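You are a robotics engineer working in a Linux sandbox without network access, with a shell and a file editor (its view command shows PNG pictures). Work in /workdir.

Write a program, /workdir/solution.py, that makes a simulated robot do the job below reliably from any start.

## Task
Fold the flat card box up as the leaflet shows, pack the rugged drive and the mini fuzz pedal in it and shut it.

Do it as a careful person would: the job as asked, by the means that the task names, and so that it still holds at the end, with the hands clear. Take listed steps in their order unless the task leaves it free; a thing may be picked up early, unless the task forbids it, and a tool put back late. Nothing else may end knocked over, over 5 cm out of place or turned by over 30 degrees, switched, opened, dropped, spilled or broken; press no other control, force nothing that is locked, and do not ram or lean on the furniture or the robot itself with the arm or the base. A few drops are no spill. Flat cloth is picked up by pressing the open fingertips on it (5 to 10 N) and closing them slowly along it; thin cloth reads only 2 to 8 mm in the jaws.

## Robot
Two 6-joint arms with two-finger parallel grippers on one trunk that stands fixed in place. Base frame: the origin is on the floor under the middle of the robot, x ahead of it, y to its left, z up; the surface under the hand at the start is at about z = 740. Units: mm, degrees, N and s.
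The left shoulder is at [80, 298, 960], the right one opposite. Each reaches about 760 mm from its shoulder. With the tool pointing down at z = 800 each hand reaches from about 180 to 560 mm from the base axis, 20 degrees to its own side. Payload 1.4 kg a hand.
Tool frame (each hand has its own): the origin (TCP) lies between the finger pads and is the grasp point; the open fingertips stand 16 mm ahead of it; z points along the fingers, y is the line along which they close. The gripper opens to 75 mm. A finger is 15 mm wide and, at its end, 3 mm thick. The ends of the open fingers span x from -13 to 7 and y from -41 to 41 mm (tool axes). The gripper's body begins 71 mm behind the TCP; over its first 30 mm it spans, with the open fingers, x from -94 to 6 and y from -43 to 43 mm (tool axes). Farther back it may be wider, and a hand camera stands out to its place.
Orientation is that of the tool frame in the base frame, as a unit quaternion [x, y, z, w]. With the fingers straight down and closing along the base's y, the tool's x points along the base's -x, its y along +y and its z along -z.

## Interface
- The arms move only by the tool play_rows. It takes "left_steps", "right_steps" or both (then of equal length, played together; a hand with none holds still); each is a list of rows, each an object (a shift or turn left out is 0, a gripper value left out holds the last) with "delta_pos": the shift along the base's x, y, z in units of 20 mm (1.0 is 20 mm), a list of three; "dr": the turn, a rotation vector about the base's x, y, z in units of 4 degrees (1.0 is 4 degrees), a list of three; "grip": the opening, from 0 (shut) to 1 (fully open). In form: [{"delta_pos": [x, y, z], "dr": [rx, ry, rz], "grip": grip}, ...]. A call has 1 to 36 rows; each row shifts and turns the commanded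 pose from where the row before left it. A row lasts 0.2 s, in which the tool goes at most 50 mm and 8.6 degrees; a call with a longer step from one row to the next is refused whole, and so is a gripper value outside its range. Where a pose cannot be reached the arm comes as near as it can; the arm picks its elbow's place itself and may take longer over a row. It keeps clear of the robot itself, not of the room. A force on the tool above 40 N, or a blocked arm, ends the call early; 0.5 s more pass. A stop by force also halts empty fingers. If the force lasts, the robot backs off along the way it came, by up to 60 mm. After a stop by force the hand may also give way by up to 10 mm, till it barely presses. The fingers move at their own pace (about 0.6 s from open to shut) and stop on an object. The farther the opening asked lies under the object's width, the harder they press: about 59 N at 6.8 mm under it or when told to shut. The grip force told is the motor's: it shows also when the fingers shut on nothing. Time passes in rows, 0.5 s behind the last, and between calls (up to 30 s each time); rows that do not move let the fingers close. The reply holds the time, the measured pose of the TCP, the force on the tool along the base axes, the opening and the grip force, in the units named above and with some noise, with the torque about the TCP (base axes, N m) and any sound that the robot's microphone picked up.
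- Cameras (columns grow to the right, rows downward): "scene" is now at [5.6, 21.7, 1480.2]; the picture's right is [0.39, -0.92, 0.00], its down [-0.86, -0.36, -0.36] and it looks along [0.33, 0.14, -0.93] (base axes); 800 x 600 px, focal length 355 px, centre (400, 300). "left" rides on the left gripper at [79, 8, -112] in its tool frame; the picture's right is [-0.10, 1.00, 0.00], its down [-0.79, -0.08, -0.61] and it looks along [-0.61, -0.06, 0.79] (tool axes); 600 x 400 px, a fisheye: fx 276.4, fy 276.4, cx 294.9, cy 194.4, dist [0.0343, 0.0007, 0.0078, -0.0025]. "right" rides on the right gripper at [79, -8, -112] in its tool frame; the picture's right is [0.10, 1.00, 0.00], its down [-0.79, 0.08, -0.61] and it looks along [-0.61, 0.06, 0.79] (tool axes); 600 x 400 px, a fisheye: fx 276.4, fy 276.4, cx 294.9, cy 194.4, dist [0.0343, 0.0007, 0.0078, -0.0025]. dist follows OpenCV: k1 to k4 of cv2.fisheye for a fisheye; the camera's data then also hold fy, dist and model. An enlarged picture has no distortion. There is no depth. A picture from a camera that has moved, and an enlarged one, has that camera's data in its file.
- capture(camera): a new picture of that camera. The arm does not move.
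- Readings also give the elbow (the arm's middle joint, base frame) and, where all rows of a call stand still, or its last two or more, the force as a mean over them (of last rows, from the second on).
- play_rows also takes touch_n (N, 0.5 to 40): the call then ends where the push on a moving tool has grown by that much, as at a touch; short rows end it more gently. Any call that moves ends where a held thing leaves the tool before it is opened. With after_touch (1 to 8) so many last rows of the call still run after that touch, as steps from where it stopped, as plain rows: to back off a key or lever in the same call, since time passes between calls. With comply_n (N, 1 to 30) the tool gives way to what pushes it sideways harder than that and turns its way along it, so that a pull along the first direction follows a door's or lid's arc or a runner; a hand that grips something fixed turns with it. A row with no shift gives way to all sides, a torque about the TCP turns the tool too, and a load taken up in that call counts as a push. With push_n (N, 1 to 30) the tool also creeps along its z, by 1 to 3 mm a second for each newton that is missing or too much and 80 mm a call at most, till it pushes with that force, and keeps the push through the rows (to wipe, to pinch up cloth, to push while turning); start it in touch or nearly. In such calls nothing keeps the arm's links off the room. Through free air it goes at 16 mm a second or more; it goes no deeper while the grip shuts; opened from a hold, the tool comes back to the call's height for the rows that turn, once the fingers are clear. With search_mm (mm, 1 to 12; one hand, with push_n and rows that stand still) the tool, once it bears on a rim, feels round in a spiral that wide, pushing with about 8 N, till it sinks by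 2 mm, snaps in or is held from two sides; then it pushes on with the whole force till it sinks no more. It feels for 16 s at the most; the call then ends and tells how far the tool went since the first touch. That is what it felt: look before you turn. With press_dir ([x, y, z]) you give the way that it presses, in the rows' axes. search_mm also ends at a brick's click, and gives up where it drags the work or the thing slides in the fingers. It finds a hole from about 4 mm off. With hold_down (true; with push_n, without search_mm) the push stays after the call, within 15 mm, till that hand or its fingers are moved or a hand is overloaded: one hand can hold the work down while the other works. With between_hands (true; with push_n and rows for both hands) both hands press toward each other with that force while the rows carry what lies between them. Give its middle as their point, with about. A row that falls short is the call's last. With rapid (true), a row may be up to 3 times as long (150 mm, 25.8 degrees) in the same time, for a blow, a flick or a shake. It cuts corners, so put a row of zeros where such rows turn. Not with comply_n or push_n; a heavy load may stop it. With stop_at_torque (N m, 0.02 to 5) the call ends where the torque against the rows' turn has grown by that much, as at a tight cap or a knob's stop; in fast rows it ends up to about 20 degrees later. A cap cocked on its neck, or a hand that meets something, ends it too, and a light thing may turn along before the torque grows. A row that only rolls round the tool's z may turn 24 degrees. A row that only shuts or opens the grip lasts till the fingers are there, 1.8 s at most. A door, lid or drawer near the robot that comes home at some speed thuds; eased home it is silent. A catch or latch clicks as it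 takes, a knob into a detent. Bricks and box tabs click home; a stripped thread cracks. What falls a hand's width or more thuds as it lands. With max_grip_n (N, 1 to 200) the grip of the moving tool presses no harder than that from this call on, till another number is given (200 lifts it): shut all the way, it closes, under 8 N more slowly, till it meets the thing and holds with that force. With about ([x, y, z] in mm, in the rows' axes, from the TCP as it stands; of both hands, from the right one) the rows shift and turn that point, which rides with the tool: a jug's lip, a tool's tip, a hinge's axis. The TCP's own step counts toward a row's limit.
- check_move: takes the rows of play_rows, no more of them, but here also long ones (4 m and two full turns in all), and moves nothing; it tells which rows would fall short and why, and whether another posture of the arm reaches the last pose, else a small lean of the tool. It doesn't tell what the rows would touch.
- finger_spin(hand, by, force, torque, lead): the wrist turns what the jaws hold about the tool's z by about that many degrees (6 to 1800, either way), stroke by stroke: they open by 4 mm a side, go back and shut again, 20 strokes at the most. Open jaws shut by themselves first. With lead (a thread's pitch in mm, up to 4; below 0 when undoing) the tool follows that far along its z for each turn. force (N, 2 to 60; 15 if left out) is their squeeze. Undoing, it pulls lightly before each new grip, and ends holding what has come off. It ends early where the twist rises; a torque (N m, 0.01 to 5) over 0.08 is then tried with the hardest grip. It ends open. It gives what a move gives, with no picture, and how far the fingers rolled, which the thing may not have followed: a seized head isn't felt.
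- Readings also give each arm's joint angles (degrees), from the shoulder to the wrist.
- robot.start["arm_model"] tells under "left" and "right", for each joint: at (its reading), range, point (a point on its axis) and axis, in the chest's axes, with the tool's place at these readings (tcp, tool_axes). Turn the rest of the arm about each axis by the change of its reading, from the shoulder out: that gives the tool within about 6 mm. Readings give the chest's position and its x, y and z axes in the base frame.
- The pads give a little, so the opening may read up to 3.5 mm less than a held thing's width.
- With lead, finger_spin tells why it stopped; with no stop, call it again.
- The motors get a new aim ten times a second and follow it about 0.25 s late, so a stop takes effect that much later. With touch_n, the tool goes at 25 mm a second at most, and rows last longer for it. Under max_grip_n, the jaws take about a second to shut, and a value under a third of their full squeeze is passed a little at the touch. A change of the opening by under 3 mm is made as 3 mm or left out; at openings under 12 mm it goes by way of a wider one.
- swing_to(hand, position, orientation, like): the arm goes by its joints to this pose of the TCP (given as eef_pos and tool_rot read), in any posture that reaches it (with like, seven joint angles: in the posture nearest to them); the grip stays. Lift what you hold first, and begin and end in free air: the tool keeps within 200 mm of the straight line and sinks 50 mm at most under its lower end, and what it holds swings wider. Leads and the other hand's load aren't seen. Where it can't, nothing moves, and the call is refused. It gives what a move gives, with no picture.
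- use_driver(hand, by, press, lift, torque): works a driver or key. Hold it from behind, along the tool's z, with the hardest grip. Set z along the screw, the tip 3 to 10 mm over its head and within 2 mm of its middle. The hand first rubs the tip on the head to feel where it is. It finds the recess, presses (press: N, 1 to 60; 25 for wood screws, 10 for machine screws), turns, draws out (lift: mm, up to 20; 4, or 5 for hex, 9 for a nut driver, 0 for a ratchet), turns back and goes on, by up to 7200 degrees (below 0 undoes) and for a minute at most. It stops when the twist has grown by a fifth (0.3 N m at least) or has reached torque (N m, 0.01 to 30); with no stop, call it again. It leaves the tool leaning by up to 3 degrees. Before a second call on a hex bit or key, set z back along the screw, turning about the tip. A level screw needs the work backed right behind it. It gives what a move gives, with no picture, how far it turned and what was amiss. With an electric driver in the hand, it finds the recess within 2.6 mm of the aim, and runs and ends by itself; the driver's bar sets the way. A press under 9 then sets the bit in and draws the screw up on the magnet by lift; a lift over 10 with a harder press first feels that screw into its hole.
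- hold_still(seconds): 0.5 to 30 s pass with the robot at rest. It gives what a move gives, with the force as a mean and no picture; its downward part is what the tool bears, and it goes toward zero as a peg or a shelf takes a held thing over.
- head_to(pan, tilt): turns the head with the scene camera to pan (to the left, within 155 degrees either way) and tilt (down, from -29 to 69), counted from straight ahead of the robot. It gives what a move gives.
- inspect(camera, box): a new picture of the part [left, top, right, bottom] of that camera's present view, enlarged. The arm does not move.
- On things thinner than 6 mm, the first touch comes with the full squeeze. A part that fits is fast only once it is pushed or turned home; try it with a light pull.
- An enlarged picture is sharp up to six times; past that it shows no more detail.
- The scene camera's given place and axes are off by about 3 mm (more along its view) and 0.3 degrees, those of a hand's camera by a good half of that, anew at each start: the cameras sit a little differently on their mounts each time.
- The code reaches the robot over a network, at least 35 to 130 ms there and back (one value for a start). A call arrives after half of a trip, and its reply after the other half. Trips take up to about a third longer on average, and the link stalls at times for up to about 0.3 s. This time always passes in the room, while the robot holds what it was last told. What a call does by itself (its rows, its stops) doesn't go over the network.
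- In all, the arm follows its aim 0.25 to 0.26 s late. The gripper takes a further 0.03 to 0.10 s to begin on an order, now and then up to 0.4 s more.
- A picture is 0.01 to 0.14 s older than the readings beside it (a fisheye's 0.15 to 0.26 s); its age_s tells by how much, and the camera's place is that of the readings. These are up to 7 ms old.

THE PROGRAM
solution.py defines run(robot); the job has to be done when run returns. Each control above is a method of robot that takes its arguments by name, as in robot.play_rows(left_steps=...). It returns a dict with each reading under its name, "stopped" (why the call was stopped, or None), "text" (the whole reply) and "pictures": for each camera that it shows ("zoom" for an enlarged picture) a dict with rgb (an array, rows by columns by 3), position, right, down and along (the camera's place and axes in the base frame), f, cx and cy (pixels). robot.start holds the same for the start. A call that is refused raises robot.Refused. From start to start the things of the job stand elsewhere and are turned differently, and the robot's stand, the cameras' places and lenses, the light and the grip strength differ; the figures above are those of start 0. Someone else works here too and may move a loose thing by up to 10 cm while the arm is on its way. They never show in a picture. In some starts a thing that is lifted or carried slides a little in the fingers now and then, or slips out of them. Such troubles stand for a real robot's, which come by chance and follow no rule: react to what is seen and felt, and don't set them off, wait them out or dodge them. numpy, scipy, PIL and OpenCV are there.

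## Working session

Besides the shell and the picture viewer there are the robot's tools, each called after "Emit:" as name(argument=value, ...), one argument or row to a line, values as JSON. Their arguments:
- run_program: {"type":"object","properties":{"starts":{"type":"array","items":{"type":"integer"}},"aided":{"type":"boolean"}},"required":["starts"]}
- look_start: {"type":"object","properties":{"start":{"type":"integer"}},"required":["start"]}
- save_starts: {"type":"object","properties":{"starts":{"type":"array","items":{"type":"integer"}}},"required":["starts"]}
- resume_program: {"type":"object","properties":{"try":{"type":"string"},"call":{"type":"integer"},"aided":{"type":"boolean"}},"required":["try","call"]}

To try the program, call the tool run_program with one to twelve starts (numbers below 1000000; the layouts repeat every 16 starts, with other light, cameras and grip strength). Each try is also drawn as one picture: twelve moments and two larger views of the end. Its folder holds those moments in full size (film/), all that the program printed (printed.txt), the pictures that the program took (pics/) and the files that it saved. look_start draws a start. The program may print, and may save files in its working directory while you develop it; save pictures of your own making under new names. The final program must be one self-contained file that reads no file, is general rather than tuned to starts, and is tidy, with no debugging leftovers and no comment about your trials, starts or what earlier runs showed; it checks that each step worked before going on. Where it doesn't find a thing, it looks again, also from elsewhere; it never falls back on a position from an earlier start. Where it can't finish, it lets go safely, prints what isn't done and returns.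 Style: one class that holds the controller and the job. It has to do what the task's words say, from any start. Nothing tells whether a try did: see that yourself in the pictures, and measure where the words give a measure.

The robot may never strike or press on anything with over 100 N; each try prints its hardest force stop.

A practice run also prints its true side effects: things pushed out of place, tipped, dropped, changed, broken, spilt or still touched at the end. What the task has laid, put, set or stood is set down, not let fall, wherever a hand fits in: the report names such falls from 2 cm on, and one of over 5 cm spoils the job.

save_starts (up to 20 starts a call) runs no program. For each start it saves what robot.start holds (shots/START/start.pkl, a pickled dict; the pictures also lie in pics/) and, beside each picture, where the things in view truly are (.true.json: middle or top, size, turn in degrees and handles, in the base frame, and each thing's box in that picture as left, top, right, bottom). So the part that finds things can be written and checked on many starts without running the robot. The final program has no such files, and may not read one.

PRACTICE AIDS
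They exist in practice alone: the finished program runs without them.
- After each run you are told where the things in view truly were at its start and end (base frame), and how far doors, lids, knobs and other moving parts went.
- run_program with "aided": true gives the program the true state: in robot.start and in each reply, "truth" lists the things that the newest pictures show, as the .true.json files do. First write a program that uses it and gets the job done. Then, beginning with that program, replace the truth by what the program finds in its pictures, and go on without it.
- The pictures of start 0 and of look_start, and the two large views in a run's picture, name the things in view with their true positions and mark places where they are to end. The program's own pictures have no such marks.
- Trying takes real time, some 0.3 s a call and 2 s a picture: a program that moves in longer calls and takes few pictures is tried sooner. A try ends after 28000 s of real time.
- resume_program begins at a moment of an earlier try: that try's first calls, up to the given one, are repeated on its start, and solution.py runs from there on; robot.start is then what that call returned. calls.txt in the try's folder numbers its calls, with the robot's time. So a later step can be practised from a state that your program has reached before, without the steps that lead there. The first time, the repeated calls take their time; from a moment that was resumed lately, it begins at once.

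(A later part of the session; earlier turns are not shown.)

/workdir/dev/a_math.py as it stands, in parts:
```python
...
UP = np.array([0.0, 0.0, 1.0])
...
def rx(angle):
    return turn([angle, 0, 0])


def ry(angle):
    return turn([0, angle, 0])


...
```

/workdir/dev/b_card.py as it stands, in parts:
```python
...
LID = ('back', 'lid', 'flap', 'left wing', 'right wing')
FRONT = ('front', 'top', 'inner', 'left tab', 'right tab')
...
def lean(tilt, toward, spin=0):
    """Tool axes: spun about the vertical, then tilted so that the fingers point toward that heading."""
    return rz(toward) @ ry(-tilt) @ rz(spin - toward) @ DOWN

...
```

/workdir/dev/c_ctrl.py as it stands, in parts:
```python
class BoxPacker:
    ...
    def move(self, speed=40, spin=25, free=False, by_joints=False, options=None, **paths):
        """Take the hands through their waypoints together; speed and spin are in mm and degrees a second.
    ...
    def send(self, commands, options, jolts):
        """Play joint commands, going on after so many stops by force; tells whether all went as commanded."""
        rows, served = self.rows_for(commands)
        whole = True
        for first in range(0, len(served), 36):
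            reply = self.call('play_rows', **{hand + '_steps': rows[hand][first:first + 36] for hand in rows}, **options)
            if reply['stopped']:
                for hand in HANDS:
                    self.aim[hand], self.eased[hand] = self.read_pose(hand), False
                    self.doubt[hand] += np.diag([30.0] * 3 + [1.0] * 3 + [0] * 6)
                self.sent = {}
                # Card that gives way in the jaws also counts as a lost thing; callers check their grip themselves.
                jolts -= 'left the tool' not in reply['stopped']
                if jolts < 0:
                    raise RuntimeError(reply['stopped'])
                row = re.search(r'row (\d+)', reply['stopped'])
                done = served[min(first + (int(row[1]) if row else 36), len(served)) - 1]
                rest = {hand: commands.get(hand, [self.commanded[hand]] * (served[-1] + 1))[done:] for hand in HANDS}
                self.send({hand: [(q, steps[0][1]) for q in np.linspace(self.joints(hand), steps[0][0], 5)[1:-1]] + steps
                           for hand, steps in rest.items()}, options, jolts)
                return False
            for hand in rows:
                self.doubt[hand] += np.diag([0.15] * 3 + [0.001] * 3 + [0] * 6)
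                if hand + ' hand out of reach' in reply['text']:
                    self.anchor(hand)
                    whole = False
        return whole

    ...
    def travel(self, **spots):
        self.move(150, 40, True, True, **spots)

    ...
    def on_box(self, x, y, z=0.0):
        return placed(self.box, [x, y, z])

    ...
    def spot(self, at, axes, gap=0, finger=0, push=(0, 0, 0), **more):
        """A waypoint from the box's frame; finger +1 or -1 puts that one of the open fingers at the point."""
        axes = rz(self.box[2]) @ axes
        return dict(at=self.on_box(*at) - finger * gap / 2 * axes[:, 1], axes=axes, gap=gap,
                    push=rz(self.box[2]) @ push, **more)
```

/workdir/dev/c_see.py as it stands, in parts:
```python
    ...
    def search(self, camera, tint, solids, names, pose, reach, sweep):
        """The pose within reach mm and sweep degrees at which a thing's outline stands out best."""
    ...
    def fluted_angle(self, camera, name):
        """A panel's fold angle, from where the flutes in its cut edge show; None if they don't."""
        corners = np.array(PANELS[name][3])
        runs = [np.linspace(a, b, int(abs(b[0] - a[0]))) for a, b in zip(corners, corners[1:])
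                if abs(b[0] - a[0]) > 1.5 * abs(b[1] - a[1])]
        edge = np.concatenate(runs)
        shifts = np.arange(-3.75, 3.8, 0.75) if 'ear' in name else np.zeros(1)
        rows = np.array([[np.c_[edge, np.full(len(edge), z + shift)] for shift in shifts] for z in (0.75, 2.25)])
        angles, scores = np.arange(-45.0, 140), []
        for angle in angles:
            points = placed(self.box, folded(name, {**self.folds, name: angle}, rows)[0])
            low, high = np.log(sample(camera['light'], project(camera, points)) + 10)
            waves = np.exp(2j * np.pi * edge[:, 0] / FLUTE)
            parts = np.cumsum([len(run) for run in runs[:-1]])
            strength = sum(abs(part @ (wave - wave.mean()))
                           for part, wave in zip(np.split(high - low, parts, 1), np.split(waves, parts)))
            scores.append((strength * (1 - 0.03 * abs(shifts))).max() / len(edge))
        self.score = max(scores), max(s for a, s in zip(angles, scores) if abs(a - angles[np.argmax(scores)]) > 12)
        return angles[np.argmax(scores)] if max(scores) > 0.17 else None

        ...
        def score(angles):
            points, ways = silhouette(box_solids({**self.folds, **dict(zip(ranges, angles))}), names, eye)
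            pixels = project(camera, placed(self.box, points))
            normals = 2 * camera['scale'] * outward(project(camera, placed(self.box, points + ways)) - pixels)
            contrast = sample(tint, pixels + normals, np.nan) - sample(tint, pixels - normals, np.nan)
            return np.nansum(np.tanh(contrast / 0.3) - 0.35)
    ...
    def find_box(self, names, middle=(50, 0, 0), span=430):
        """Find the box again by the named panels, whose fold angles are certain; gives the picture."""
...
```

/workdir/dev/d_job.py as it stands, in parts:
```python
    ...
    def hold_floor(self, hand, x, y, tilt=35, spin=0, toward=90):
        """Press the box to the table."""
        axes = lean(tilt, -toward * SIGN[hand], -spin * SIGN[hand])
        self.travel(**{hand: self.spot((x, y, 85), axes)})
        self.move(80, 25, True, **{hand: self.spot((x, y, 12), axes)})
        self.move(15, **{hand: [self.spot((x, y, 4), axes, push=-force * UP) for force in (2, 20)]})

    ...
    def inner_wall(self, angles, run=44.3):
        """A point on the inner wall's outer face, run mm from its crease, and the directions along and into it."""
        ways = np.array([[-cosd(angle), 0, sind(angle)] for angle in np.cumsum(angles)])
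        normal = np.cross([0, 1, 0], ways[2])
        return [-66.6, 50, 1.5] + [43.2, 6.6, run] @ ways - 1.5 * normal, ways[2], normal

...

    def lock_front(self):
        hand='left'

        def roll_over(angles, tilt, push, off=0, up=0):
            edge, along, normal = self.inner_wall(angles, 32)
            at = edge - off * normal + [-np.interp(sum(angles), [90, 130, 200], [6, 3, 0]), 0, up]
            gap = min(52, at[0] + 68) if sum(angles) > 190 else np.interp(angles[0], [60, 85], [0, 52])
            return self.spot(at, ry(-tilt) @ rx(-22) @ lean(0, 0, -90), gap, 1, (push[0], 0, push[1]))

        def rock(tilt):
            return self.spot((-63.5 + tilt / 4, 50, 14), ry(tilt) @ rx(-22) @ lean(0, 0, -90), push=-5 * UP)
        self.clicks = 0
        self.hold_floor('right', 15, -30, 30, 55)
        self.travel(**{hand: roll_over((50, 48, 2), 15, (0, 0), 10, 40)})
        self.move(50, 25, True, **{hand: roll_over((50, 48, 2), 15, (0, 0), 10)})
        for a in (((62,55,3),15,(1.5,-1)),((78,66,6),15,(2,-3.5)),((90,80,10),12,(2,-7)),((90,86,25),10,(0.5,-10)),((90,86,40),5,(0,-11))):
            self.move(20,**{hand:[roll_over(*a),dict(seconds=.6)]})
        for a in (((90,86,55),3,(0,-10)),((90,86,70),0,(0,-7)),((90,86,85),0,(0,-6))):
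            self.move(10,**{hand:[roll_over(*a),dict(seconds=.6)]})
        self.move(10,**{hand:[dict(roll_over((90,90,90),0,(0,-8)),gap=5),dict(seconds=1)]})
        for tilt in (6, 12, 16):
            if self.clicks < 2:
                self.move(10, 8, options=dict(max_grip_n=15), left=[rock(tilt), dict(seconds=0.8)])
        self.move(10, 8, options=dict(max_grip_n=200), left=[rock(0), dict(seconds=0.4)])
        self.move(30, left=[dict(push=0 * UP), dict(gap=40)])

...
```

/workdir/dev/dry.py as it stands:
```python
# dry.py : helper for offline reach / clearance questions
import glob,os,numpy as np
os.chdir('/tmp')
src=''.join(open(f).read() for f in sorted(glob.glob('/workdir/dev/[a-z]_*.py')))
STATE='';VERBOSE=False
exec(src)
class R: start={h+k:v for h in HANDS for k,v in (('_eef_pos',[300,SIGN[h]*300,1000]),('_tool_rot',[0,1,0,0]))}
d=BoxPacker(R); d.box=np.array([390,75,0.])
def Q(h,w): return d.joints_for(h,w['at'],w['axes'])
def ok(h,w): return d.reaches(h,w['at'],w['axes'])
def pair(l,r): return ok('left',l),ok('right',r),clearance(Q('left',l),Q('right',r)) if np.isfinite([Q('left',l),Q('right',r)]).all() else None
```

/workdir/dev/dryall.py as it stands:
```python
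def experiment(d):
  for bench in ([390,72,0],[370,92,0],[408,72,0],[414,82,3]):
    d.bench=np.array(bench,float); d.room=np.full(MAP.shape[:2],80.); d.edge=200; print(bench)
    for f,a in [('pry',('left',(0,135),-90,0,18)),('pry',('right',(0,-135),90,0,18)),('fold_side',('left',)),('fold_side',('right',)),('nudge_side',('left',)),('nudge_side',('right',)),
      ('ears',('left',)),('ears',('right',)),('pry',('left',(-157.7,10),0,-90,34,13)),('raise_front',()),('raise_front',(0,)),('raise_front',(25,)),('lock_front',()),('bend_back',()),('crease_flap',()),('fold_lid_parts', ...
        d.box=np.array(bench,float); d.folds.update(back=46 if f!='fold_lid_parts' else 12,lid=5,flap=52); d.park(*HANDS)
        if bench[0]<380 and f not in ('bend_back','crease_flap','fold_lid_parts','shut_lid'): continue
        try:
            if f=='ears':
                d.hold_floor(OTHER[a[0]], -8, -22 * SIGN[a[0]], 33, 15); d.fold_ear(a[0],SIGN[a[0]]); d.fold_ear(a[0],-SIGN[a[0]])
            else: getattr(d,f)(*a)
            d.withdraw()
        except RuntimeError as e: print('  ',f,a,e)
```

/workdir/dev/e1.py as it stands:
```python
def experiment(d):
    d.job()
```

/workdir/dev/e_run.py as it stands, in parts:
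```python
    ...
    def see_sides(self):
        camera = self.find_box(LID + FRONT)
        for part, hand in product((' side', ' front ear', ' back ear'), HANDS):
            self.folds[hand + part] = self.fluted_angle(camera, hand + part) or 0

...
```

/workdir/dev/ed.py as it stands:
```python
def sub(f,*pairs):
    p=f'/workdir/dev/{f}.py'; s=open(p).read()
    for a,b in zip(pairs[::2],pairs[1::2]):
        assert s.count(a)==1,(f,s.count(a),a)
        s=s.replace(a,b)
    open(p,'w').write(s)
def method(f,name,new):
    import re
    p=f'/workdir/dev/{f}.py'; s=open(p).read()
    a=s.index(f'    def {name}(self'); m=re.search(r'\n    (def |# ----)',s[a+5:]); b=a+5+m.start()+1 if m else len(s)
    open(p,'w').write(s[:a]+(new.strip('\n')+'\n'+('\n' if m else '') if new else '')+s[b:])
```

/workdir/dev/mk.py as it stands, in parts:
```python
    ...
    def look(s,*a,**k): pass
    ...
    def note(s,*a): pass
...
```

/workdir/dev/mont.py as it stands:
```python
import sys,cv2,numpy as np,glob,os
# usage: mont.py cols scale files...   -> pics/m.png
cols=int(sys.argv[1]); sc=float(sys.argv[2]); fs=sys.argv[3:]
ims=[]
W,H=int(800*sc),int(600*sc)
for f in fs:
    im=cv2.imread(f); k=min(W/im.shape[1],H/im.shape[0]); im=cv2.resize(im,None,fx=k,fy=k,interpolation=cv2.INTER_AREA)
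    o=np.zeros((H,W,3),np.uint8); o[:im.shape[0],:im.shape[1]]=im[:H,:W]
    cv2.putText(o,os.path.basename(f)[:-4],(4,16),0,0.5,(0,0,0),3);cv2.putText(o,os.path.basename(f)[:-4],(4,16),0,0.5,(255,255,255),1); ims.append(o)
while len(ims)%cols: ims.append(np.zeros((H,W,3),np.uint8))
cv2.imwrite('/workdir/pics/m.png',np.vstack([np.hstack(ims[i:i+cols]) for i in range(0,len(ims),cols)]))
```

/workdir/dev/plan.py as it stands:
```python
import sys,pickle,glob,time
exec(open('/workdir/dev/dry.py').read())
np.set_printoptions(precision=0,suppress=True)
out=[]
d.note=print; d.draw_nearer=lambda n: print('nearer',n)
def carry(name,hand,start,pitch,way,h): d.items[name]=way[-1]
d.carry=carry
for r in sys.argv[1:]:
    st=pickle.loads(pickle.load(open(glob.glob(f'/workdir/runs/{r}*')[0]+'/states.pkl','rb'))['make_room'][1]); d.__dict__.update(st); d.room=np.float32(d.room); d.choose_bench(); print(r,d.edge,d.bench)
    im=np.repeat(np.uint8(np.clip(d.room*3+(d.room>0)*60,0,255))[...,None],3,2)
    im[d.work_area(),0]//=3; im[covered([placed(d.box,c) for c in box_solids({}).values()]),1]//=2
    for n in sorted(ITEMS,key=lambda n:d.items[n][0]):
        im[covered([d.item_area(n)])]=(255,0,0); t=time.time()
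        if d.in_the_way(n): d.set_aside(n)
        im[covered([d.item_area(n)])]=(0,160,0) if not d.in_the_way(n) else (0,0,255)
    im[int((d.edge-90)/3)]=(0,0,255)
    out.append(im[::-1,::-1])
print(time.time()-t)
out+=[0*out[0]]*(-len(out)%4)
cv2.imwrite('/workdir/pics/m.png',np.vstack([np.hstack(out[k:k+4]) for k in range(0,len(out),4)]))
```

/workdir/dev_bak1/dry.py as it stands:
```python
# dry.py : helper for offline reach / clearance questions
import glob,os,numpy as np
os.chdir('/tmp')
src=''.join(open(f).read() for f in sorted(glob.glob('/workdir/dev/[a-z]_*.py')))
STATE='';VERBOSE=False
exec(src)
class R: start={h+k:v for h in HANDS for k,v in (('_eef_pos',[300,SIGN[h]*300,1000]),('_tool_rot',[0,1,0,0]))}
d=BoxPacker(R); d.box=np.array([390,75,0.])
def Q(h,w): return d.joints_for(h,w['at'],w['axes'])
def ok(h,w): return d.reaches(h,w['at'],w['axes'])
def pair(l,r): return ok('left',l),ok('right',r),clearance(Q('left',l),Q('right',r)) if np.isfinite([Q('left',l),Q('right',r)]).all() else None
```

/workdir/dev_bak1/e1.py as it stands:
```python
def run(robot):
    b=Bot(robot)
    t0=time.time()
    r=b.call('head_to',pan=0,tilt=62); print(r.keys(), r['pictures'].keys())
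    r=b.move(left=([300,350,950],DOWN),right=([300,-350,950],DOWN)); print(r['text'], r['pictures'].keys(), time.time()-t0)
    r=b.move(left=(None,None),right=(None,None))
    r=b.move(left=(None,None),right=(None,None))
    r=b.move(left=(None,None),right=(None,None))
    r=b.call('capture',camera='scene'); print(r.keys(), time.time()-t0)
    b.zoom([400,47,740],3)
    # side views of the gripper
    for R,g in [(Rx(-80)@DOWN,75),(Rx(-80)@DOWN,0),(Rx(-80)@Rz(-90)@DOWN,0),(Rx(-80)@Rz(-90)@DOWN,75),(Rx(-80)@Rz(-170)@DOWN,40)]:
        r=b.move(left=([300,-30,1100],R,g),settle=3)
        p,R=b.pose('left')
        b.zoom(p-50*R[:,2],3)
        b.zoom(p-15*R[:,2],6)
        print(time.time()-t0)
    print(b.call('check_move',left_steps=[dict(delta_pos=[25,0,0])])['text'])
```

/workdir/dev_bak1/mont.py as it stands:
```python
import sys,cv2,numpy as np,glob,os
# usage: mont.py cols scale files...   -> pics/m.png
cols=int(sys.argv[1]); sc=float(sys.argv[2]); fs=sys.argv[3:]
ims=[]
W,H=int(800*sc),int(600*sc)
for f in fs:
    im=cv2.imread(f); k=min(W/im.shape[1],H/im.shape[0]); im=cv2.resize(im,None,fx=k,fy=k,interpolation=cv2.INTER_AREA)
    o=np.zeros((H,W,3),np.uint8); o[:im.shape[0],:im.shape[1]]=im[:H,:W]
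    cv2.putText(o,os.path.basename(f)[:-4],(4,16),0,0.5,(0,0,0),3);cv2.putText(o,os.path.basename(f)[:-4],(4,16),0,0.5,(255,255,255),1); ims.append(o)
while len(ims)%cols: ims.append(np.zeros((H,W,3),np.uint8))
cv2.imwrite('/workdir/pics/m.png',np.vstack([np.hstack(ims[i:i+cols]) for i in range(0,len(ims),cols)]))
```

```bash
cd /workdir && cat > /tmp/p.py <<'E'
exec(open('dev/ed.py').read())
sub('e_run',"""        camera = self.find_box(LID + FRONT)
        for part""","""        self.find_box(LID + FRONT)
        camera = self.look(self.on_box(0, 0, 30), 270)
        for part""")
sub('c_see',"max(scores) > 0.17 else None","max(scores) > 0.14 else None","""        return angles[np.argmax(scores)] if""","""        self.note('flute', name, angles[np.argmax(scores)], int(100*self.score[0]), int(100*self.score[1]))
        return angles[np.argmax(scores)] if""")
E
python3 /tmp/p.py; python3 dev/mk.py dev/dryall.py; python3 dev/mk.py dev/e1.py; cat > dev/brief.sh <<'E'
#!/bin/bash
# brief.sh N : one line per attempt of the last N runs
cd /workdir; for d in $(ls -d runs/* | tail -${1:-1}); do echo "## $d"; grep -E "TROUBLE|CHECK|EXC|STOPPED" $d/log.txt | grep -v "left the tool" | python3 -c "
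import sys,re
last={}
for l in sys.stdin:
    l=l.rstrip()
    if 'STOPPED' in l: l=re.sub(r'stopped in |the force on the tool passed its limit| \(the readings.*','',l)
    elif 'CHECK' in l:
        h,rest=re.match(r'(.*? (?:True|False|pic))(.*)',l).groups(); kv=dict(re.findall(r'(\w+)=(\S+)',rest)); b=re.search(r'box (\[.*?\])',rest)
        l=h.replace('CHECK ','').replace(' the','')+' '+' '.join(f'{k}={v}' for k,v in kv.items() if max(abs(int(a)-int(c)) for a,c in zip(v.split('/'),last.get(k,'0/0').split('/')))>2)+(' '+str([round(float(x)) for x in b[1][1:-1].split()]).replace(' ','') if b else ''); last.update(kv)
    else: l=re.sub(r\"\('(move|play|send|attempt|job|experiment|act2?|<lambda>|check2)', \d+\),? ?|RuntimeError|'\",'',l)
    print(l[:170])
"; done; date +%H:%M
E
chmod +x dev/brief.sh
```

```text
[390, 72, 0]
[370, 92, 0]
[408, 72, 0]
[414, 82, 3]
DRY reach right ('fold_ear', 1120) [40. 74. 25. 78. 99. 36.] [454.  21. 795.]
DRY reach right ('rise', 550) [40. 67. 26. 82. 99. 36.] [450.  18. 850.]
```

Emit:
run_program(
  starts=[2,3,8,10],
  aided=true,
)

```text
start 2: the program ran to its end; ended at 1134 s after 544 calls; force stops 0; side effects: none; picture: runs/106_start2/film.png
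truly, at the start (base frame, mm): flat card box middle [430.0, 100.0, 741.0], turned -83.0 degrees; rugged drive middle [468.0, -135.0, 749.0], turned 177.0 degrees; flat card box inside top [432.0, 100.0, 743.0], turned -83.0 degrees; mini fuzz pedal middle [333.0, -101.0, 756.0], turned -61.0 degrees; folded teal t-shirt middle [414.0, 507.0, 771.0], turned -89.0 degrees; folded teal t-shirt middle [423.0, 512.0, 750.0], turned -91.0 degrees; cleaner bottle cap middle [291.0, -370.0, 748.0], turned 90.0 degrees; caddy middle [414.0, -550.0, 766.0], turned -90.0 degrees; duster middle [436.0, -294.0, 756.0], its own corners [[422.0, -178.0, 742.0], [363.0, -267.0, 741.0], [352.0, -387.0, 741.0], [504.0, -300.0, 741.0]], 29% lying open; head cleaner bottle middle [545.0, -385.0, 780.0], turned -90.0 degrees; cracked roller middle [375.0, -750.0, 747.0], turned -90.0 degrees; flat card box left front ear middle [327.0, 201.0, 741.0], turned to -0.0 degrees (shut 90.0, open 0.0); swab tube middle [550.0, -265.0, 780.0], turned -90.0 degrees; flat card box left side middle [417.0, 212.0, 741.0], turned to 0.0 degrees (shut 90.0, open 0.0); teal t-shirt middle [699.0, 520.0, 775.0], its own corners (two of the hem, then the upper outer ends) [[618.0, 525.0, 742.0], [694.0, 543.0, 741.0], [715.0, 422.0, 741.0], [638.0, 593.0, 743.0]], the middle of its top edge [790.0, 468.0, 742.0], 17% lying open; flat card box left back ear middle [504.0, 222.0, 741.0], turned to 0.0 degrees (shut 90.0, open 0.0)
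truly, at the end (base frame, mm): flat card box middle [406.0, 78.0, 741.0], turned -89.0 degrees; cleaner bottle cap middle [291.0, -370.0, 748.0], turned 90.0 degrees; folded teal t-shirt middle [414.0, 507.0, 771.0], turned -89.0 degrees; duster middle [436.0, -294.0, 756.0], its own corners [[422.0, -178.0, 742.0], [363.0, -267.0, 741.0], [352.0, -387.0, 741.0], [504.0, -300.0, 741.0]], 29% lying open; folded teal t-shirt middle [423.0, 512.0, 750.0], turned -91.0 degrees; flat card box left side middle [404.0, 169.0, 763.0], turned to 89.7 degrees (shut 90.0, open 0.0); flat card box left lid wing middle [408.0, 161.0, 770.0], turned to 102.9 degrees (shut 90.0, open 0.0); caddy middle [414.0, -550.0, 766.0], turned -90.0 degrees; head cleaner bottle middle [545.0, -385.0, 780.0], turned -90.0 degrees; flat card box wall top middle [343.0, 76.0, 785.0], turned to 83.0 degrees (shut 90.0, open 0.0); swab tube middle [550.0, -265.0, 780.0], turned -90.0 degrees; flat card box lid flap middle [351.0, 76.0, 769.0], turned to 87.3 degrees (shut 90.0, open 0.0); flat card box front wall middle [339.0, 76.0, 763.0], turned to 89.4 degrees (shut 90.0, open 0.0); flat card box inner wall middle [346.0, 76.0, 764.0], turned to 96.0 degrees (shut 90.0, open 0.0); flat card box lid middle [413.0, 78.0, 785.0], turned to 92.0 degrees (shut 90.0, open 0.0); dust brush middle [550.0, -205.0, 776.0], turned -90.0 degrees
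truly, parts that move: flat card box left front ear turns from 90 (shut) to 0 (open) degrees: -0 at the start, -32.1 to 145.4 on the way, 89.5 at the end; flat card box left side turns from 90 (shut) to 0 (open) degrees: 0 at the start, 0 to 147.6 on the way, 89.7 at the end; flat card box left back ear turns from 90 (shut) to 0 (open) degrees: 0 at the start, -32 to 164.3 on the way, 89.7 at the end; flat card box inner wall turns from 90 (shut) to 0 (open) degrees: -0 at the start, -0 to 111.1 on the way, 96 at the end; flat card box wall top turns from 90 (shut) to 0 (open) degrees: -0 at the start, -7 to 98.3 on the way, 83 at the end; flat card box front wall turns from 90 (shut) to 0 (open) degrees: -0 at the start, -0.2 to 91.9 on the way, 89.4 at the end; flat card box back wall turns from 90 (shut) to 0 (open) degrees: -0 at the start, -0.2 to 90.8 on the way, 87.1 at the end; flat card box right front ear turns from 90 (shut) to 0 (open) degrees: -0 at the start, -55.7 to 143.8 on the way, 89.5 at the end

start 3: the program ran to its end; ended at 1129 s after 527 calls; force stops 1, the hardest at 40 N; side effects: none; picture: runs/106_start3/film.png
truly, at the start (base frame, mm): flat card box middle [489.0, 223.0, 741.0], turned -85.0 degrees; rugged drive middle [552.0, -7.0, 749.0], turned 88.0 degrees; flat card box inside top [490.0, 223.0, 743.0], turned -85.0 degrees; mini fuzz pedal middle [410.0, 9.0, 756.0], turned -86.0 degrees; flat card box inner wall middle [352.0, 212.0, 741.0], turned to 0.0 degrees (shut 90.0, open 0.0); flat card box wall top middle [376.0, 214.0, 741.0], turned to -0.0 degrees (shut 90.0, open 0.0); flat card box front wall middle [401.0, 216.0, 741.0], turned to -0.0 degrees (shut 90.0, open 0.0); flat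 card box left front ear middle [390.0, 328.0, 741.0], turned to -0.0 degrees (shut 90.0, open 0.0); caddy middle [464.0, -450.0, 766.0], turned -90.0 degrees; cleaner bottle cap middle [341.0, -270.0, 748.0], turned 90.0 degrees; flat card box right front ear middle [408.0, 103.0, 741.0], turned to -0.0 degrees (shut 90.0, open 0.0); cracked roller middle [425.0, -650.0, 747.0], turned -90.0 degrees; flat card box left side middle [480.0, 336.0, 741.0], turned to 0.0 degrees (shut 90.0, open 0.0); flat card box right side middle [498.0, 110.0, 741.0], turned to 0.0 degrees (shut 90.0, open 0.0); cover nut middle [510.0, -742.0, 844.0], turned -90.0 degrees; head cleaner bottle middle [595.0, -285.0, 780.0], turned -90.0 degrees
truly, at the end (base frame, mm): flat card box middle [384.0, 89.0, 741.0], turned -88.0 degrees; flat card box inside top [385.0, 89.0, 743.0], turned -88.0 degrees; cleaner bottle cap middle [341.0, -270.0, 748.0], turned 90.0 degrees; flat card box left side middle [380.0, 180.0, 763.0], turned to 89.5 degrees (shut 90.0, open 0.0); flat card box left lid wing middle [384.0, 172.0, 770.0], turned to 102.8 degrees (shut 90.0, open 0.0); caddy middle [464.0, -450.0, 766.0], turned -90.0 degrees; flat card box wall top middle [320.0, 86.0, 785.0], turned to 82.8 degrees (shut 90.0, open 0.0); flat card box lid flap middle [329.0, 86.0, 769.0], turned to 87.3 degrees (shut 90.0, open 0.0); flat card box front wall middle [317.0, 86.0, 763.0], turned to 89.4 degrees (shut 90.0, open 0.0); flat card box inner wall middle [324.0, 86.0, 764.0], turned to 96.2 degrees (shut 90.0, open 0.0); duster middle [486.0, -194.0, 756.0], its own corners [[472.0, -78.0, 742.0], [413.0, -167.0, 741.0], [402.0, -287.0, 741.0], [553.0, -201.0, 741.0]], 29% lying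 open; flat card box lid middle [391.0, 89.0, 786.0], turned to 92.0 degrees (shut 90.0, open 0.0); folded teal t-shirt middle [465.0, 607.0, 771.0], turned -89.0 degrees; cracked roller middle [425.0, -650.0, 747.0], turned -90.0 degrees; folded teal t-shirt middle [473.0, 612.0, 750.0], turned -91.0 degrees; flat card box back wall middle [451.0, 92.0, 763.0], turned to 87.0 degrees (shut 90.0, open 0.0)
truly, parts that move: flat card box inner wall turns from 90 (shut) to 0 (open) degrees: 0 at the start, 0 to 111.3 on the way, 96.2 at the end; flat card box wall top turns from 90 (shut) to 0 (open) degrees: -0 at the start, -6.9 to 98.4 on the way, 82.8 at the end; flat card box front wall turns from 90 (shut) to 0 (open) degrees: -0 at the start, -0 to 91.8 on the way, 89.4 at the end; flat card box left front ear turns from 90 (shut) to 0 (open) degrees: -0 at the start, -48.4 to 145.9 on the way, 89.6 at the end; flat card box right front ear turns from 90 (shut) to 0 (open) degrees: -0 at the start, -42.9 to 140.9 on the way, 89.5 at the end; flat card box left side turns from 90 (shut) to 0 (open) degrees: 0 at the start, 0 to 151.9 on the way, 89.5 at the end; flat card box right side turns from 90 (shut) to 0 (open) degrees: 0 at the start, -0.1 to 150.4 on the way, 89.5 at the end; flat card box left back ear turns from 90 (shut) to 0 (open) degrees: 0 at the start, -48.4 to 162.8 on the way, 89.3 at the end

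start 8: the program ran to its end; ended at 1375 s after 633 calls; force stops 1, the hardest at 40 N; side effects: tc brush tipped; tc brush was pushed out of place; picture: runs/106_start8/film.png
truly, at the start (base frame, mm): flat card box middle [286.0, 208.0, 741.0], turned -75.0 degrees; rugged drive middle [450.0, 7.0, 749.0], turned -69.0 degrees; flat card box inside top [288.0, 209.0, 743.0], turned -75.0 degrees; mini fuzz pedal middle [310.0, -26.0, 756.0], turned 112.0 degrees; caddy middle [314.0, -450.0, 766.0], turned -90.0 degrees; head cleaner bottle middle [445.0, -285.0, 780.0], turned -90.0 degrees; flat card box left back ear middle [341.0, 340.0, 741.0], turned to 0.0 degrees (shut 90.0, open 0.0); cleaner bottle cap middle [191.0, -270.0, 748.0], turned 90.0 degrees; flat card box left lid wing middle [426.0, 354.0, 741.0], turned to 0.0 degrees (shut 90.0, open 0.0); flat card box left side middle [256.0, 317.0, 741.0], turned to 0.0 degrees (shut 90.0, open 0.0); flat card box back wall middle [371.0, 232.0, 741.0], turned to -0.0 degrees (shut 90.0, open 0.0); duster middle [336.0, -194.0, 756.0], its own corners [[322.0, -78.0, 742.0], [263.0, -167.0, 741.0], [252.0, -287.0, 741.0], [404.0, -200.0, 741.0]], 29% lying open; flat card box lid middle [451.0, 254.0, 741.0], turned to -0.0 degrees (shut 90.0, open 0.0); flat card box left front ear middle [169.0, 293.0, 741.0], turned to -0.0 degrees (shut 90.0, open 0.0); swab tube middle [450.0, -165.0, 780.0], turned -90.0 degrees; flat card box lid flap middle [527.0, 275.0, 741.0], turned to 0.0 degrees (shut 90.0, open 0.0)
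truly, at the end (base frame, mm): flat card box middle [384.0, 93.0, 741.0], turned -88.0 degrees; flat card box inside top [386.0, 93.0, 743.0], turned -88.0 degrees; cleaner bottle cap middle [191.0, -270.0, 748.0], turned 90.0 degrees; caddy middle [314.0, -450.0, 766.0], turned -90.0 degrees; head cleaner bottle middle [445.0, -285.0, 780.0], turned -90.0 degrees; duster middle [336.0, -194.0, 755.0], its own corners [[322.0, -78.0, 742.0], [263.0, -167.0, 741.0], [252.0, -287.0, 741.0], [403.0, -200.0, 741.0]], 29% lying open; folded teal t-shirt middle [314.0, 607.0, 771.0], turned -89.0 degrees; flat card box left side middle [382.0, 184.0, 763.0], turned to 89.7 degrees (shut 90.0, open 0.0); flat card box left lid wing middle [387.0, 176.0, 767.0], turned to 102.8 degrees (shut 90.0, open 0.0); folded teal t-shirt middle [323.0, 612.0, 750.0], turned -91.0 degrees; swab tube middle [450.0, -165.0, 780.0], turned -90.0 degrees; flat card box wall top middle [321.0, 91.0, 785.0], turned to 86.4 degrees (shut 90.0, open 0.0); cracked roller middle [275.0, -650.0, 747.0], turned -90.0 degrees; flat card box front wall middle [318.0, 91.0, 763.0], turned to 89.3 degrees (shut 90.0, open 0.0); flat card box inner wall middle [325.0, 91.0, 764.0], turned to 92.6 degrees (shut 90.0, open 0.0); flat card box lid flap middle [329.0, 91.0, 763.0], turned to 84.9 degrees (shut 90.0, open 0.0)
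truly, parts that move: flat card box left back ear turns from 90 (shut) to 0 (open) degrees: 0 at the start, -33.6 to 164.3 on the way, 90.5 at the end; flat card box left lid wing turns from 90 (shut) to 0 (open) degrees: 0 at the start, -2.2 to 172 on the way, 102.8 at the end; flat card box left side turns from 90 (shut) to 0 (open) degrees: 0 at the start, -0.1 to 148 on the way, 89.7 at the end; flat card box back wall turns from 90 (shut) to 0 (open) degrees: -0 at the start, -0.5 to 90.8 on the way, 87.4 at the end; flat card box lid turns from 90 (shut) to 0 (open) degrees: -0 at the start, -0.1 to 94.7 on the way, 94.7 at the end; flat card box left front ear turns from 90 (shut) to 0 (open) degrees: -0 at the start, -33.7 to 147.7 on the way, 89.5 at the end; flat card box lid flap turns from 90 (shut) to 0 (open) degrees: 0 at the start, -15 to 132.7 on the way, 84.9 at the end; flat card box front wall turns from 90 (shut) to 0 (open) degrees: -0 at the start, -0.1 to 91.5 on the way, 89.3 at the end

start 10: the program ran to its end; ended at 831 s after 412 calls; force stops 0; side effects: none; picture: runs/106_start10/film.png
truly, at the start (base frame, mm): flat card box middle [507.0, 239.0, 741.0], turned -146.0 degrees; rugged drive middle [594.0, -88.0, 749.0], turned -5.0 degrees; flat card box inside top [508.0, 238.0, 743.0], turned -146.0 degrees; mini fuzz pedal middle [470.0, -59.0, 756.0], turned -80.0 degrees; flat card box right front ear middle [363.0, 251.0, 741.0], turned to -0.0 degrees (shut 90.0, open 0.0); flat card box right side middle [413.0, 176.0, 741.0], turned to 0.0 degrees (shut 90.0, open 0.0); cleaner bottle cap middle [391.0, -320.0, 748.0], turned 90.0 degrees; flat card box front wall middle [458.0, 312.0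, 741.0], turned to -0.0 degrees (shut 90.0, open 0.0); flat card box wall top middle [444.0, 333.0, 741.0], turned to 0.0 degrees (shut 90.0, open 0.0); flat card box inner wall middle [430.0, 353.0, 741.0], turned to 0.0 degrees (shut 90.0, open 0.0); flat card box right back ear middle [463.0, 103.0, 741.0], turned to 0.0 degrees (shut 90.0, open 0.0); flat card box back wall middle [557.0, 166.0, 741.0], turned to 0.0 degrees (shut 90.0, open 0.0); flat card box left front ear middle [550.0, 377.0, 741.0], turned to -0.0 degrees (shut 90.0, open 0.0); flat card box right lid wing middle [519.0, 37.0, 741.0], turned to 0.0 degrees (shut 90.0, open 0.0); caddy middle [514.0, -500.0, 766.0], turned -90.0 degrees; flat card box left side middle [601.0, 302.0, 741.0], turned to 0.0 degrees (shut 90.0, open 0.0)
truly, at the end (base frame, mm): flat card box middle [412.0, 75.0, 741.0], turned -93.0 degrees; rugged drive middle [610.0, -107.0, 749.0], turned -51.0 degrees; flat card box inside top [414.0, 75.0, 743.0], turned -93.0 degrees; mini fuzz pedal middle [386.0, -239.0, 756.0], turned -80.0 degrees; cleaner bottle cap middle [391.0, -320.0, 748.0], turned 90.0 degrees; flat card box left front ear middle [349.0, 147.0, 767.0], turned to 82.8 degrees (shut 90.0, open 0.0); flat card box left side middle [417.0, 170.0, 763.0], turned to 80.1 degrees (shut 90.0, open 0.0); flat card box inner wall middle [278.0, 82.0, 764.0], turned to 1.0 degrees (shut 90.0, open 0.0); flat card box wall top middle [301.0, 81.0, 754.0], turned to 5.7 degrees (shut 90.0, open 0.0); folded teal t-shirt middle [514.0, 557.0, 771.0], turned -89.0 degrees; flat card box front wall middle [325.0, 80.0, 747.0], turned to 15.8 degrees (shut 90.0, open 0.0); duster middle [536.0, -244.0,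 756.0], its own corners [[522.0, -128.0, 742.0], [463.0, -217.0, 741.0], [452.0, -337.0, 741.0], [604.0, -250.0, 741.0]], 29% lying open; flat card box left back ear middle [478.0, 143.0, 767.0], turned to 93.1 degrees (shut 90.0, open 0.0); folded teal t-shirt middle [523.0, 562.0, 750.0], turned -91.0 degrees; caddy middle [514.0, -500.0, 766.0], turned -90.0 degrees; flat card box right front ear middle [342.0, 11.0, 766.0], turned to 83.0 degrees (shut 90.0, open 0.0)
truly, parts that move: flat card box right front ear turns from 90 (shut) to 0 (open) degrees: -0 at the start, -27.9 to 144.5 on the way, 83 at the end; flat card box right side turns from 90 (shut) to 0 (open) degrees: 0 at the start, -0.1 to 146.5 on the way, 82.1 at the end; flat card box front wall turns from 90 (shut) to 0 (open) degrees: -0 at the start, -0 to 92.9 on the way, 15.8 at the end; flat card box wall top turns from 90 (shut) to 0 (open) degrees: 0 at the start, -0.1 to 14.5 on the way, 5.7 at the end; flat card box inner wall turns from 90 (shut) to 0 (open) degrees: 0 at the start, 0 to 10.6 on the way, 1 at the end; flat card box right back ear turns from 90 (shut) to 0 (open) degrees: 0 at the start, -27.9 to 164.1 on the way, 94.9 at the end; flat card box back wall turns from 90 (shut) to 0 (open) degrees: 0 at the start, 0 to 0.5 on the way, 0 at the end; flat card box left front ear turns from 90 (shut) to 0 (open) degrees: -0 at the start, -30.4 to 143.5 on the way, 82.8 at the end
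EXC
```

```bash
cd /workdir && dev/brief.sh 4
```

```text
## runs/106_start10
57 moving pedal aside True  [506,244,-56]
65 moving drive aside False  [506,244,-56]
91 moving drive aside True  [506,244,-56]
111 sliding blank within reach False  [404,92,-7]
123 sliding blank within reach True  [405,79,-3]
177 folding left side up False ls=6/0 [405,77,-2]
217 folding left side up True ls=86/87 lf=-13/-13 lb=-13/-13 [406,71,-2]
256 folding right side up True rs=-0/85 rf=-12/-11 rb=1/-12 [407,70,-2]
275 turning right ears in True rs=-0/76 rf=83/84 rb=1/93 [409,72,0]
294 turning left ears in True lf=83/82 lb=94/93 [409,71,0]
306 folding right side up True rs=-0/86 [408,72,0]
334 folding front wall up True ls=79/84 F=52/55 T=6/0 [409,72,0]
360 locking front wall False ls=80/80 rs=-0/82 F=18/89 T=6/85 I=1/95 [410,75,-2]
386 locking front wall False  [410,76,-2]
412 locking front wall False  [411,78,-3]
412 EXC [(build_front, 1488), ] (it did not work)
## runs/106_start2
56 moving pedal aside True  [428,95,7]
76 moving drive aside True  [428,95,7]
91 sliding blank within reach False  [401,74,3]
103 sliding blank within reach True  [397,72,2]
183 folding left side up True ls=86/86 lf=-14/-14 lb=-14/-13 [397,73,2]
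223 folding right side up True rs=-0/88 rf=0/-26 rb=0/-27 [398,71,2]
242 turning right ears in True rs=-0/77 rf=0/82 rb=0/96 [400,72,3]
261 turning left ears in True lf=84/84 lb=96/96 [400,72,3]
273 folding right side up True rs=-0/89 [399,72,3]
314 folding front wall up True F=0/50 T=56/48 I=14/0 [405,70,3]
341 locking front wall False ls=71/71 rs=-0/85 F=0/89 T=17/85 I=12/95 [404,69,3]
367 locking front wall True ls=88/88 rs=-0/89 lf=90/0 F=90/89 T=76/85 [406,70,3]
379 bending back wall True B=0/6 [386,76,0]
445 folding wings and flap in True B=0/47 L=-0/3 fl=51/48 lw=104/101 rw=0/98 [352,62,22]
470 creasing flap True fl=51/76 lw=104/104 [393,72,0]
494 packing drive True rs=90/89 rf=90/0 rb=94/95 B=44/47 fl=78/76 rw=97/98 [393,72,0]
518 packing pedal True I=101/95 [393,72,0]
544 shutting lid True lb=90/96 rb=90/95 T=83/85 I=96/95 B=87/88 L=92/92 fl=87/86 [404,73,1]
## runs/106_start3
57 moving pedal aside True  [492,225,4]
81 moving drive aside True  [492,225,4]
94 sliding blank within reach False  [404,108,0]
106 sliding blank within reach True  [394,96,-1]
152 STOPPED row 2 (left hand):  at 40 N
184 folding left side up True ls=88/89 lf=-22/-21 lb=-22/-21 [394,101,-1]
223 folding right side up True rs=-0/86 rf=1/-19 rb=0/-19 [394,98,-1]
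242 turning right ears in True rs=-0/79 rf=1/82 rb=0/93 [395,98,0]
261 turning left ears in True lf=84/84 lb=95/94 [395,99,0]
273 folding right side up True rs=-0/87 [395,99,0]
301 folding front wall up True F=51/50 T=56/24 I=12/0 [396,100,0]
328 locking front wall False ls=71/72 rs=-0/83 F=52/89 T=18/85 I=11/95 [396,100,0]
353 locking front wall True ls=90/90 rs=-0/89 lf=90/0 F=90/89 T=76/85 I=103/95 [398,100,0]
368 bending back wall True B=0/10 [367,94,0]
431 folding wings and flap in True B=47/47 fl=48/52 lw=104/104 rw=0/103 [334,79,24]
455 creasing flap True fl=48/76 [373,93,1]
477 packing drive True fl=77/76 [373,93,1]
499 packing pedal True rs=89/89 rf=90/0 rb=92/91 rw=103/103 [373,93,1]
527 shutting lid True lb=89/94 rb=89/91 T=83/85 I=96/95 B=87/88 L=92/92 fl=87/86 [386,92,2]
## runs/106_start8
59 moving pedal aside True  [284,209,15]
83 moving drive aside True  [284,209,15]
102 sliding blank within reach False  [383,103,1]
116 sliding blank within reach True  [387,94,1]
162 STOPPED row 2 (left hand):  at 40 N
194 folding left side up True ls=86/86 lf=-15/-14 lb=-15/-14 [387,96,1]
209 folding right side up False  [388,92,2]
251 folding right side up True rs=-0/86 rf=0/-14 rb=0/-15 [388,87,1]
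270 turning right ears in True rs=-0/73 rf=0/83 rb=0/95 [389,88,2]
289 turning left ears in True lf=85/86 lb=95/96 [389,87,2]
301 folding right side up True rs=-0/86 [389,87,2]
312 folding front wall up False T=0/8 [385,87,2]
353 folding front wall up True ls=87/85 F=0/55 T=54/16 I=12/0 [388,85,2]
378 locking front wall True ls=89/89 lf=90/0 F=0/89 T=76/85 I=12/95 [390,85,2]
394 bending back wall True B=0/8 [366,93,0]
458 folding wings and flap in True B=0/47 fl=0/56 lw=104/105 rw=0/103 [335,70,22]
481 creasing flap True L=-0/3 fl=0/76 rw=0/100 [372,92,1]
505 packing drive True rs=89/88 rb=94/94 B=46/47 fl=77/76 rw=104/100 [372,92,0]
528 packing pedal True F=90/89 [372,92,0]
555 shutting lid False T=81/85 I=98/95 B=87/88 L=92/76 fl=88/86 [383,92,2]
580 shutting lid False lb=89/95 rb=89/94 [383,95,2]
607 shutting lid False  [383,94,2]
633 shutting lid True L=95/92 [383,92,2]
10:35
```

```bash
cd /workdir
f(){ awk -v a=$2 -v b=$3 '$1>=a && $1<=b' runs/$1/log.txt | grep -E "mv (lock_front|raise_front|follow)" | sed -E 's/ +/ /g; s/mv (lock_front|raise_front|follow) l //' | cut -c1-90; echo; }; f 106_start3 276 301;  f 106_start10 306 334; f 106_start3 301 312;  f 106_start8 353 364; grep -E "^(301|306) .*MARK" runs/106_start3/log.txt runs/106_start10/log.txt
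```

```text
278 [-125.4 52.4 -2. ] err [ 4. 2.4 -1.8] F [-2.1 -2.4 4.8] w 70.0
279 [-120.5 46.5 5.8] err [ 2. -3.5 0.5] F [-3. 1.6 -7.5] w 70.4
280 [-116. 46.2 28.5] err [ 2.2 -3.8 3.1] F [-5.9 1.2 -7.7] w 70.4
281 [-111.6 46.7 38.6] err [ 1.6 -3.3 1.9] F [-5. -0. -8.4] w 70.4
282 [-100.9 47.2 55.9] err [ 2.5 -2.8 3.5] F [ 1.5 -7.1 -5.1] w 70.4
283 [-87.7 46. 68.9] err [ 3.5 -4. 4.5] F [ 1.8 -6.6 -1.3] w 58.8
284 [-73. 44.8 75.1] err [ 2.5 -5.2 4.7] F [-1.4 -2.3 -3.4] w 48.6
285 [-50.5 44.5 78.6] err [ 4.6 -5.5 6.8] F [-10.3 2.2 1.2] w 41.8
286 [-36.1 45.2 77.1] err [-1.6 -4.8 5.8] F [-11.5 1.7 3.3] w 42.2
287 [-34.4 44.9 76.8] err [ 7.1 -5.1 6.6] F [-12.3 2.6 3.6] w 42.2
288 [-28.9 45.2 74.4] err [ 8. -4.8 5.8] F [-10.7 0.6 7.1] w 42.2
289 [-22.9 45.6 69.1] err [ 9.2 -4.4 3.5] F [-10. 1.5 7.2] w 42.2
290 [-19.9 46.3 63.3] err [ 8.3 -3.7 1.9] F [-5.9 0.1 7.6] w 41.8
291 [-19.3 46.5 57.5] err [ 6.4 -3.5 1.1] F [-5. -0.1 12.4] w 41.5
292 [-22.3 47.3 44.1] err [ 2.3 -2.7 -7.9] F [ 2.6 -1.7 10.6] w 41.5
293 [-24.2 48. 41.2] err [ 0.2 -2. -7.7] F [ 1.6 -2.3 13.6] w 41.5
294 [-38.1 46.7 60.5] err [-8.7 -3.3 -2.5] F [ 5.3 -2.2 -3.1] w 41.8
295 [-76.7 44.2 110.2] err [-3.7 -2.4 -0.2] F [ 0.8 1.6 -5.6] w 41.8

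311 [-129.8 52.4 -1. ] err [-0.5 2.4 -0.8] F [-0.3 -0.4 4.4] w 69.9
312 [-119.7 48. 5.4] err [ 2.8 -2. 0.1] F [-7. -0.8 -7.2] w 70.2
313 [-115.5 48.6 25.1] err [ 2.6 -1.4 -0.3] F [-7.2 0.6 -6.7] w 70.2
314 [-111.9 48.5 36. ] err [ 1.3 -1.5 -0.7] F [-6.6 -0.3 -7.5] w 70.2
315 [-104. 48.7 50.7] err [-0.6 -1.3 -1.6] F [-1.1 -7.2 -3.1] w 70.2
316 [-90.2 47.3 66.2] err [ 1. -2.7 1.8] F [ 1.1 -6.8 -1.2] w 59.0
317 [-73.8 45.4 73.2] err [ 1.8 -4.6 2.8] F [ 2. -5.9 0.1] w 48.6
318 [-47.7 44.3 77.8] err [ 7.5 -5.7 5.9] F [-9.6 2.8 0.7] w 41.9
319 [-34.8 44.8 75.5] err [-0.4 -5.2 4.1] F [-11.7 2.5 2.1] w 41.9
320 [-33.1 45.2 75.4] err [ 8.4 -4.8 5.1] F [-12.3 4. 2.4] w 42.1
321 [-29.9 46.1 73.7] err [ 6.9 -3.9 5. ] F [-12.4 2.1 6.9] w 42.1
322 [-36.2 49.8 60.1] err [-4.2 -0.2 -5.5] F [-13. 2.2 6.2] w 42.2
323 [-39.2 50.2 54.6] err [-10.9 0.2 -6.9] F [-13.1 1.9 12.1] w 42.1
324 [-40.6 49.8 53. ] err [-14.9 -0.2 -3.4] F [-9.3 2.3 18.6] w 41.9
325 [-80.6 75. 11.9] err [-56. 25. -40.1] F [-3.2 -0.6 1.2] w 41.9
326 [-81.4 75.2 11.2] err [-57. 25.2 -37.8] F [ 0.9 -2.2 4. ] w 41.9
327 [-48.9 58.6 51.8] err [-19.5 8.6 -11.2] F [ 6.3 -2.1 -3.8] w 41.9
328 [-84.4 58.7 100.3] err [-0.5 0.1 -1.5] F [ 1. 1.2 -5.5] w 41.8

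306 [-106.5 52.4 75. ] err [-2. 2.4 0.4] F [-0.6 -0.3 4.9] w 0.0
307 [-70.3 50.7 74.6] err [4.6 0.7 1.2] F [-5.9 1.3 2.3] w 4.1
308 [-58.3 50.7 59.5] err [ 5.2 0.7 -0.6] F [-7.6 0.8 3. ] w 37.7
309 [-65.4 54.7 32.5] err [-11. 4.7 -9.4] F [-3.7 -0. 3.5] w 52.0
310 [-76. 64.1 13. ] err [-27.5 14.1 -18.8] F [-6.4 1.3 2. ] w 38.1
311 [-78.6 68.1 6.4] err [-28. 18.1 -19.7] F [-6.1 0.7 2.2] w 35.0
312 [-76. 67.1 5. ] err [-22.7 17.1 -15.5] F [-7.7 1.1 3.6] w 29.2

358 [-105.8 52.3 75.7] err [-1.4 2.3 1.1] F [1.2 2.3 4. ] w 0.0
359 [-71.8 50.2 74.9] err [3.1 0.2 1.4] F [-6.4 2.3 0.3] w 4.0
360 [-60.7 50.4 58.7] err [ 2.8 0.4 -1.4] F [-6.4 1.6 3.1] w 38.0
361 [-52. 51.2 38.6] err [ 2.4 1.2 -3.3] F [-7.3 0.7 4.1] w 52.5
362 [-52. 54.2 25.8] err [-3.5 4.2 -6. ] F [-3.7 0.7 6.3] w 38.3
363 [-52.3 56.8 17. ] err [-1.8 6.8 -9. ] F [-4.2 -1.2 5. ] w 34.3
364 [-54. 57.1 14.6] err [-0.7 7.1 -5.9] F [-4. 0.3 5.4] w 29.4

runs/106_start3/log.txt:301 === MARK a11 t 619.5
runs/106_start10/log.txt:306 === MARK build_front t 596.7
runs/106_start10/log.txt:306 === MARK a12 t 596.7
```

```bash
cd /workdir && cat > /tmp/p.py <<'E'
exec(open('dev/ed.py').read())
method('d_job','lock_front','''    def lock_front(self):
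        """Roll the inner wall over with the far finger, squeeze the double wall and rock it till the tabs click."""
        def roll(angles, tilt, ahead=0.0, down=0.0, off=0, up=0):
            at, normal = self.inner_wall(angles, 32)
            at += [-np.interp(sum(angles), [90, 130, 200], [6, 3, 0]), 0, up] - off * normal
            gap = min(52, at[0] + 68) if sum(angles) > 190 else np.interp(angles[0], [60, 85], [0, 52])
            return self.spot(at, ry(-tilt) @ rx(-22) @ lean(0, 0, -90), gap, 1, (ahead, 0, -down))

        def rock(tilt):
            return self.spot((-63.5 + tilt / 4, 50, 14), ry(tilt) @ rx(-22) @ lean(0, 0, -90), push=-5 * UP)
        self.clicks = 0
        self.hold_floor('right', 15, -30, 30, 55)
        self.travel(left=roll((50, 48, 2), 15, off=10, up=40))
        self.move(50, 25, True, left=roll((50, 48, 2), 15, off=10))
        for step in (((62, 55, 3), 15, 1.5, 1), ((78, 66, 6), 15, 2, 3.5), ((82, 71, 7), 14, 2, 4.7), ((86, 75, 9), 13, 2, 5.8), ((90, 80, 10), 12, 2, 7),
                     ((90, 86, 25), 10, 0.5, 10), ((90, 86, 40), 5, 0, 11), ((90, 86, 55), 3, 0, 10),
                     ((90, 86, 70), 0, 0, 7), ((90, 86, 85), 0, 0, 6)):
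            self.move(15, left=[roll(*step), dict(seconds=0.6)])
        self.move(10, left=[dict(roll((90, 90, 90), 0, 0, 8), gap=5), dict(seconds=1)])
        for tilt in (6, 12, 16):
            if self.clicks < 2:
                self.move(10, 8, options=dict(max_grip_n=15), left=[rock(tilt), dict(seconds=0.8)])
        self.move(10, 8, options=dict(max_grip_n=200), left=[rock(0), dict(seconds=0.4)])
        self.move(30, left=[dict(push=0 * UP), dict(gap=40)])
''')
sub('d_job',"""and the directions along and into it.""","""and the direction into it.""","- 1.5 * normal, ways[2], normal","- 1.5 * normal, normal")
E
python3 /tmp/p.py; cat > dev/e3.py <<'E'
WATCH=dict(lock_front=((-50,30,40),190))
def experiment(d):
    d.lock_front()
E
python3 dev/mk.py dev/e3.py 106_start3 a11; cat > dev/tr.sh <<'E'
#!/bin/bash
# compact trace of the last run
cd /workdir; d=$(ls -d runs/* | tail -1); echo $d; grep -Ev "mv (travel|go|rise|park|withdraw|hold_floor)|MARK| flute | box \[|${X:-zzzz}" $d/log.txt | sed -E 's/ +/ /g; s/\[ /[/g; s/ \]/]/g; s/mv [a-z_]+ //' | cut -c1-${W:-140} | awk '/SNAP/{sub(/^[0-9]+ SNAP/," |"); printf "%s",$0; next}{printf "\n%s",$0}END{print ""}' | tail -${L:-45}
[ -n "$1" ] && python3 dev/mont.py ${3:-3} ${4:-0.55} $(ls $d/pics/*.png | tail -$1 | head -${2:-6})
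E
chmod +x dev/tr.sh
```

```text
resume call 301
```

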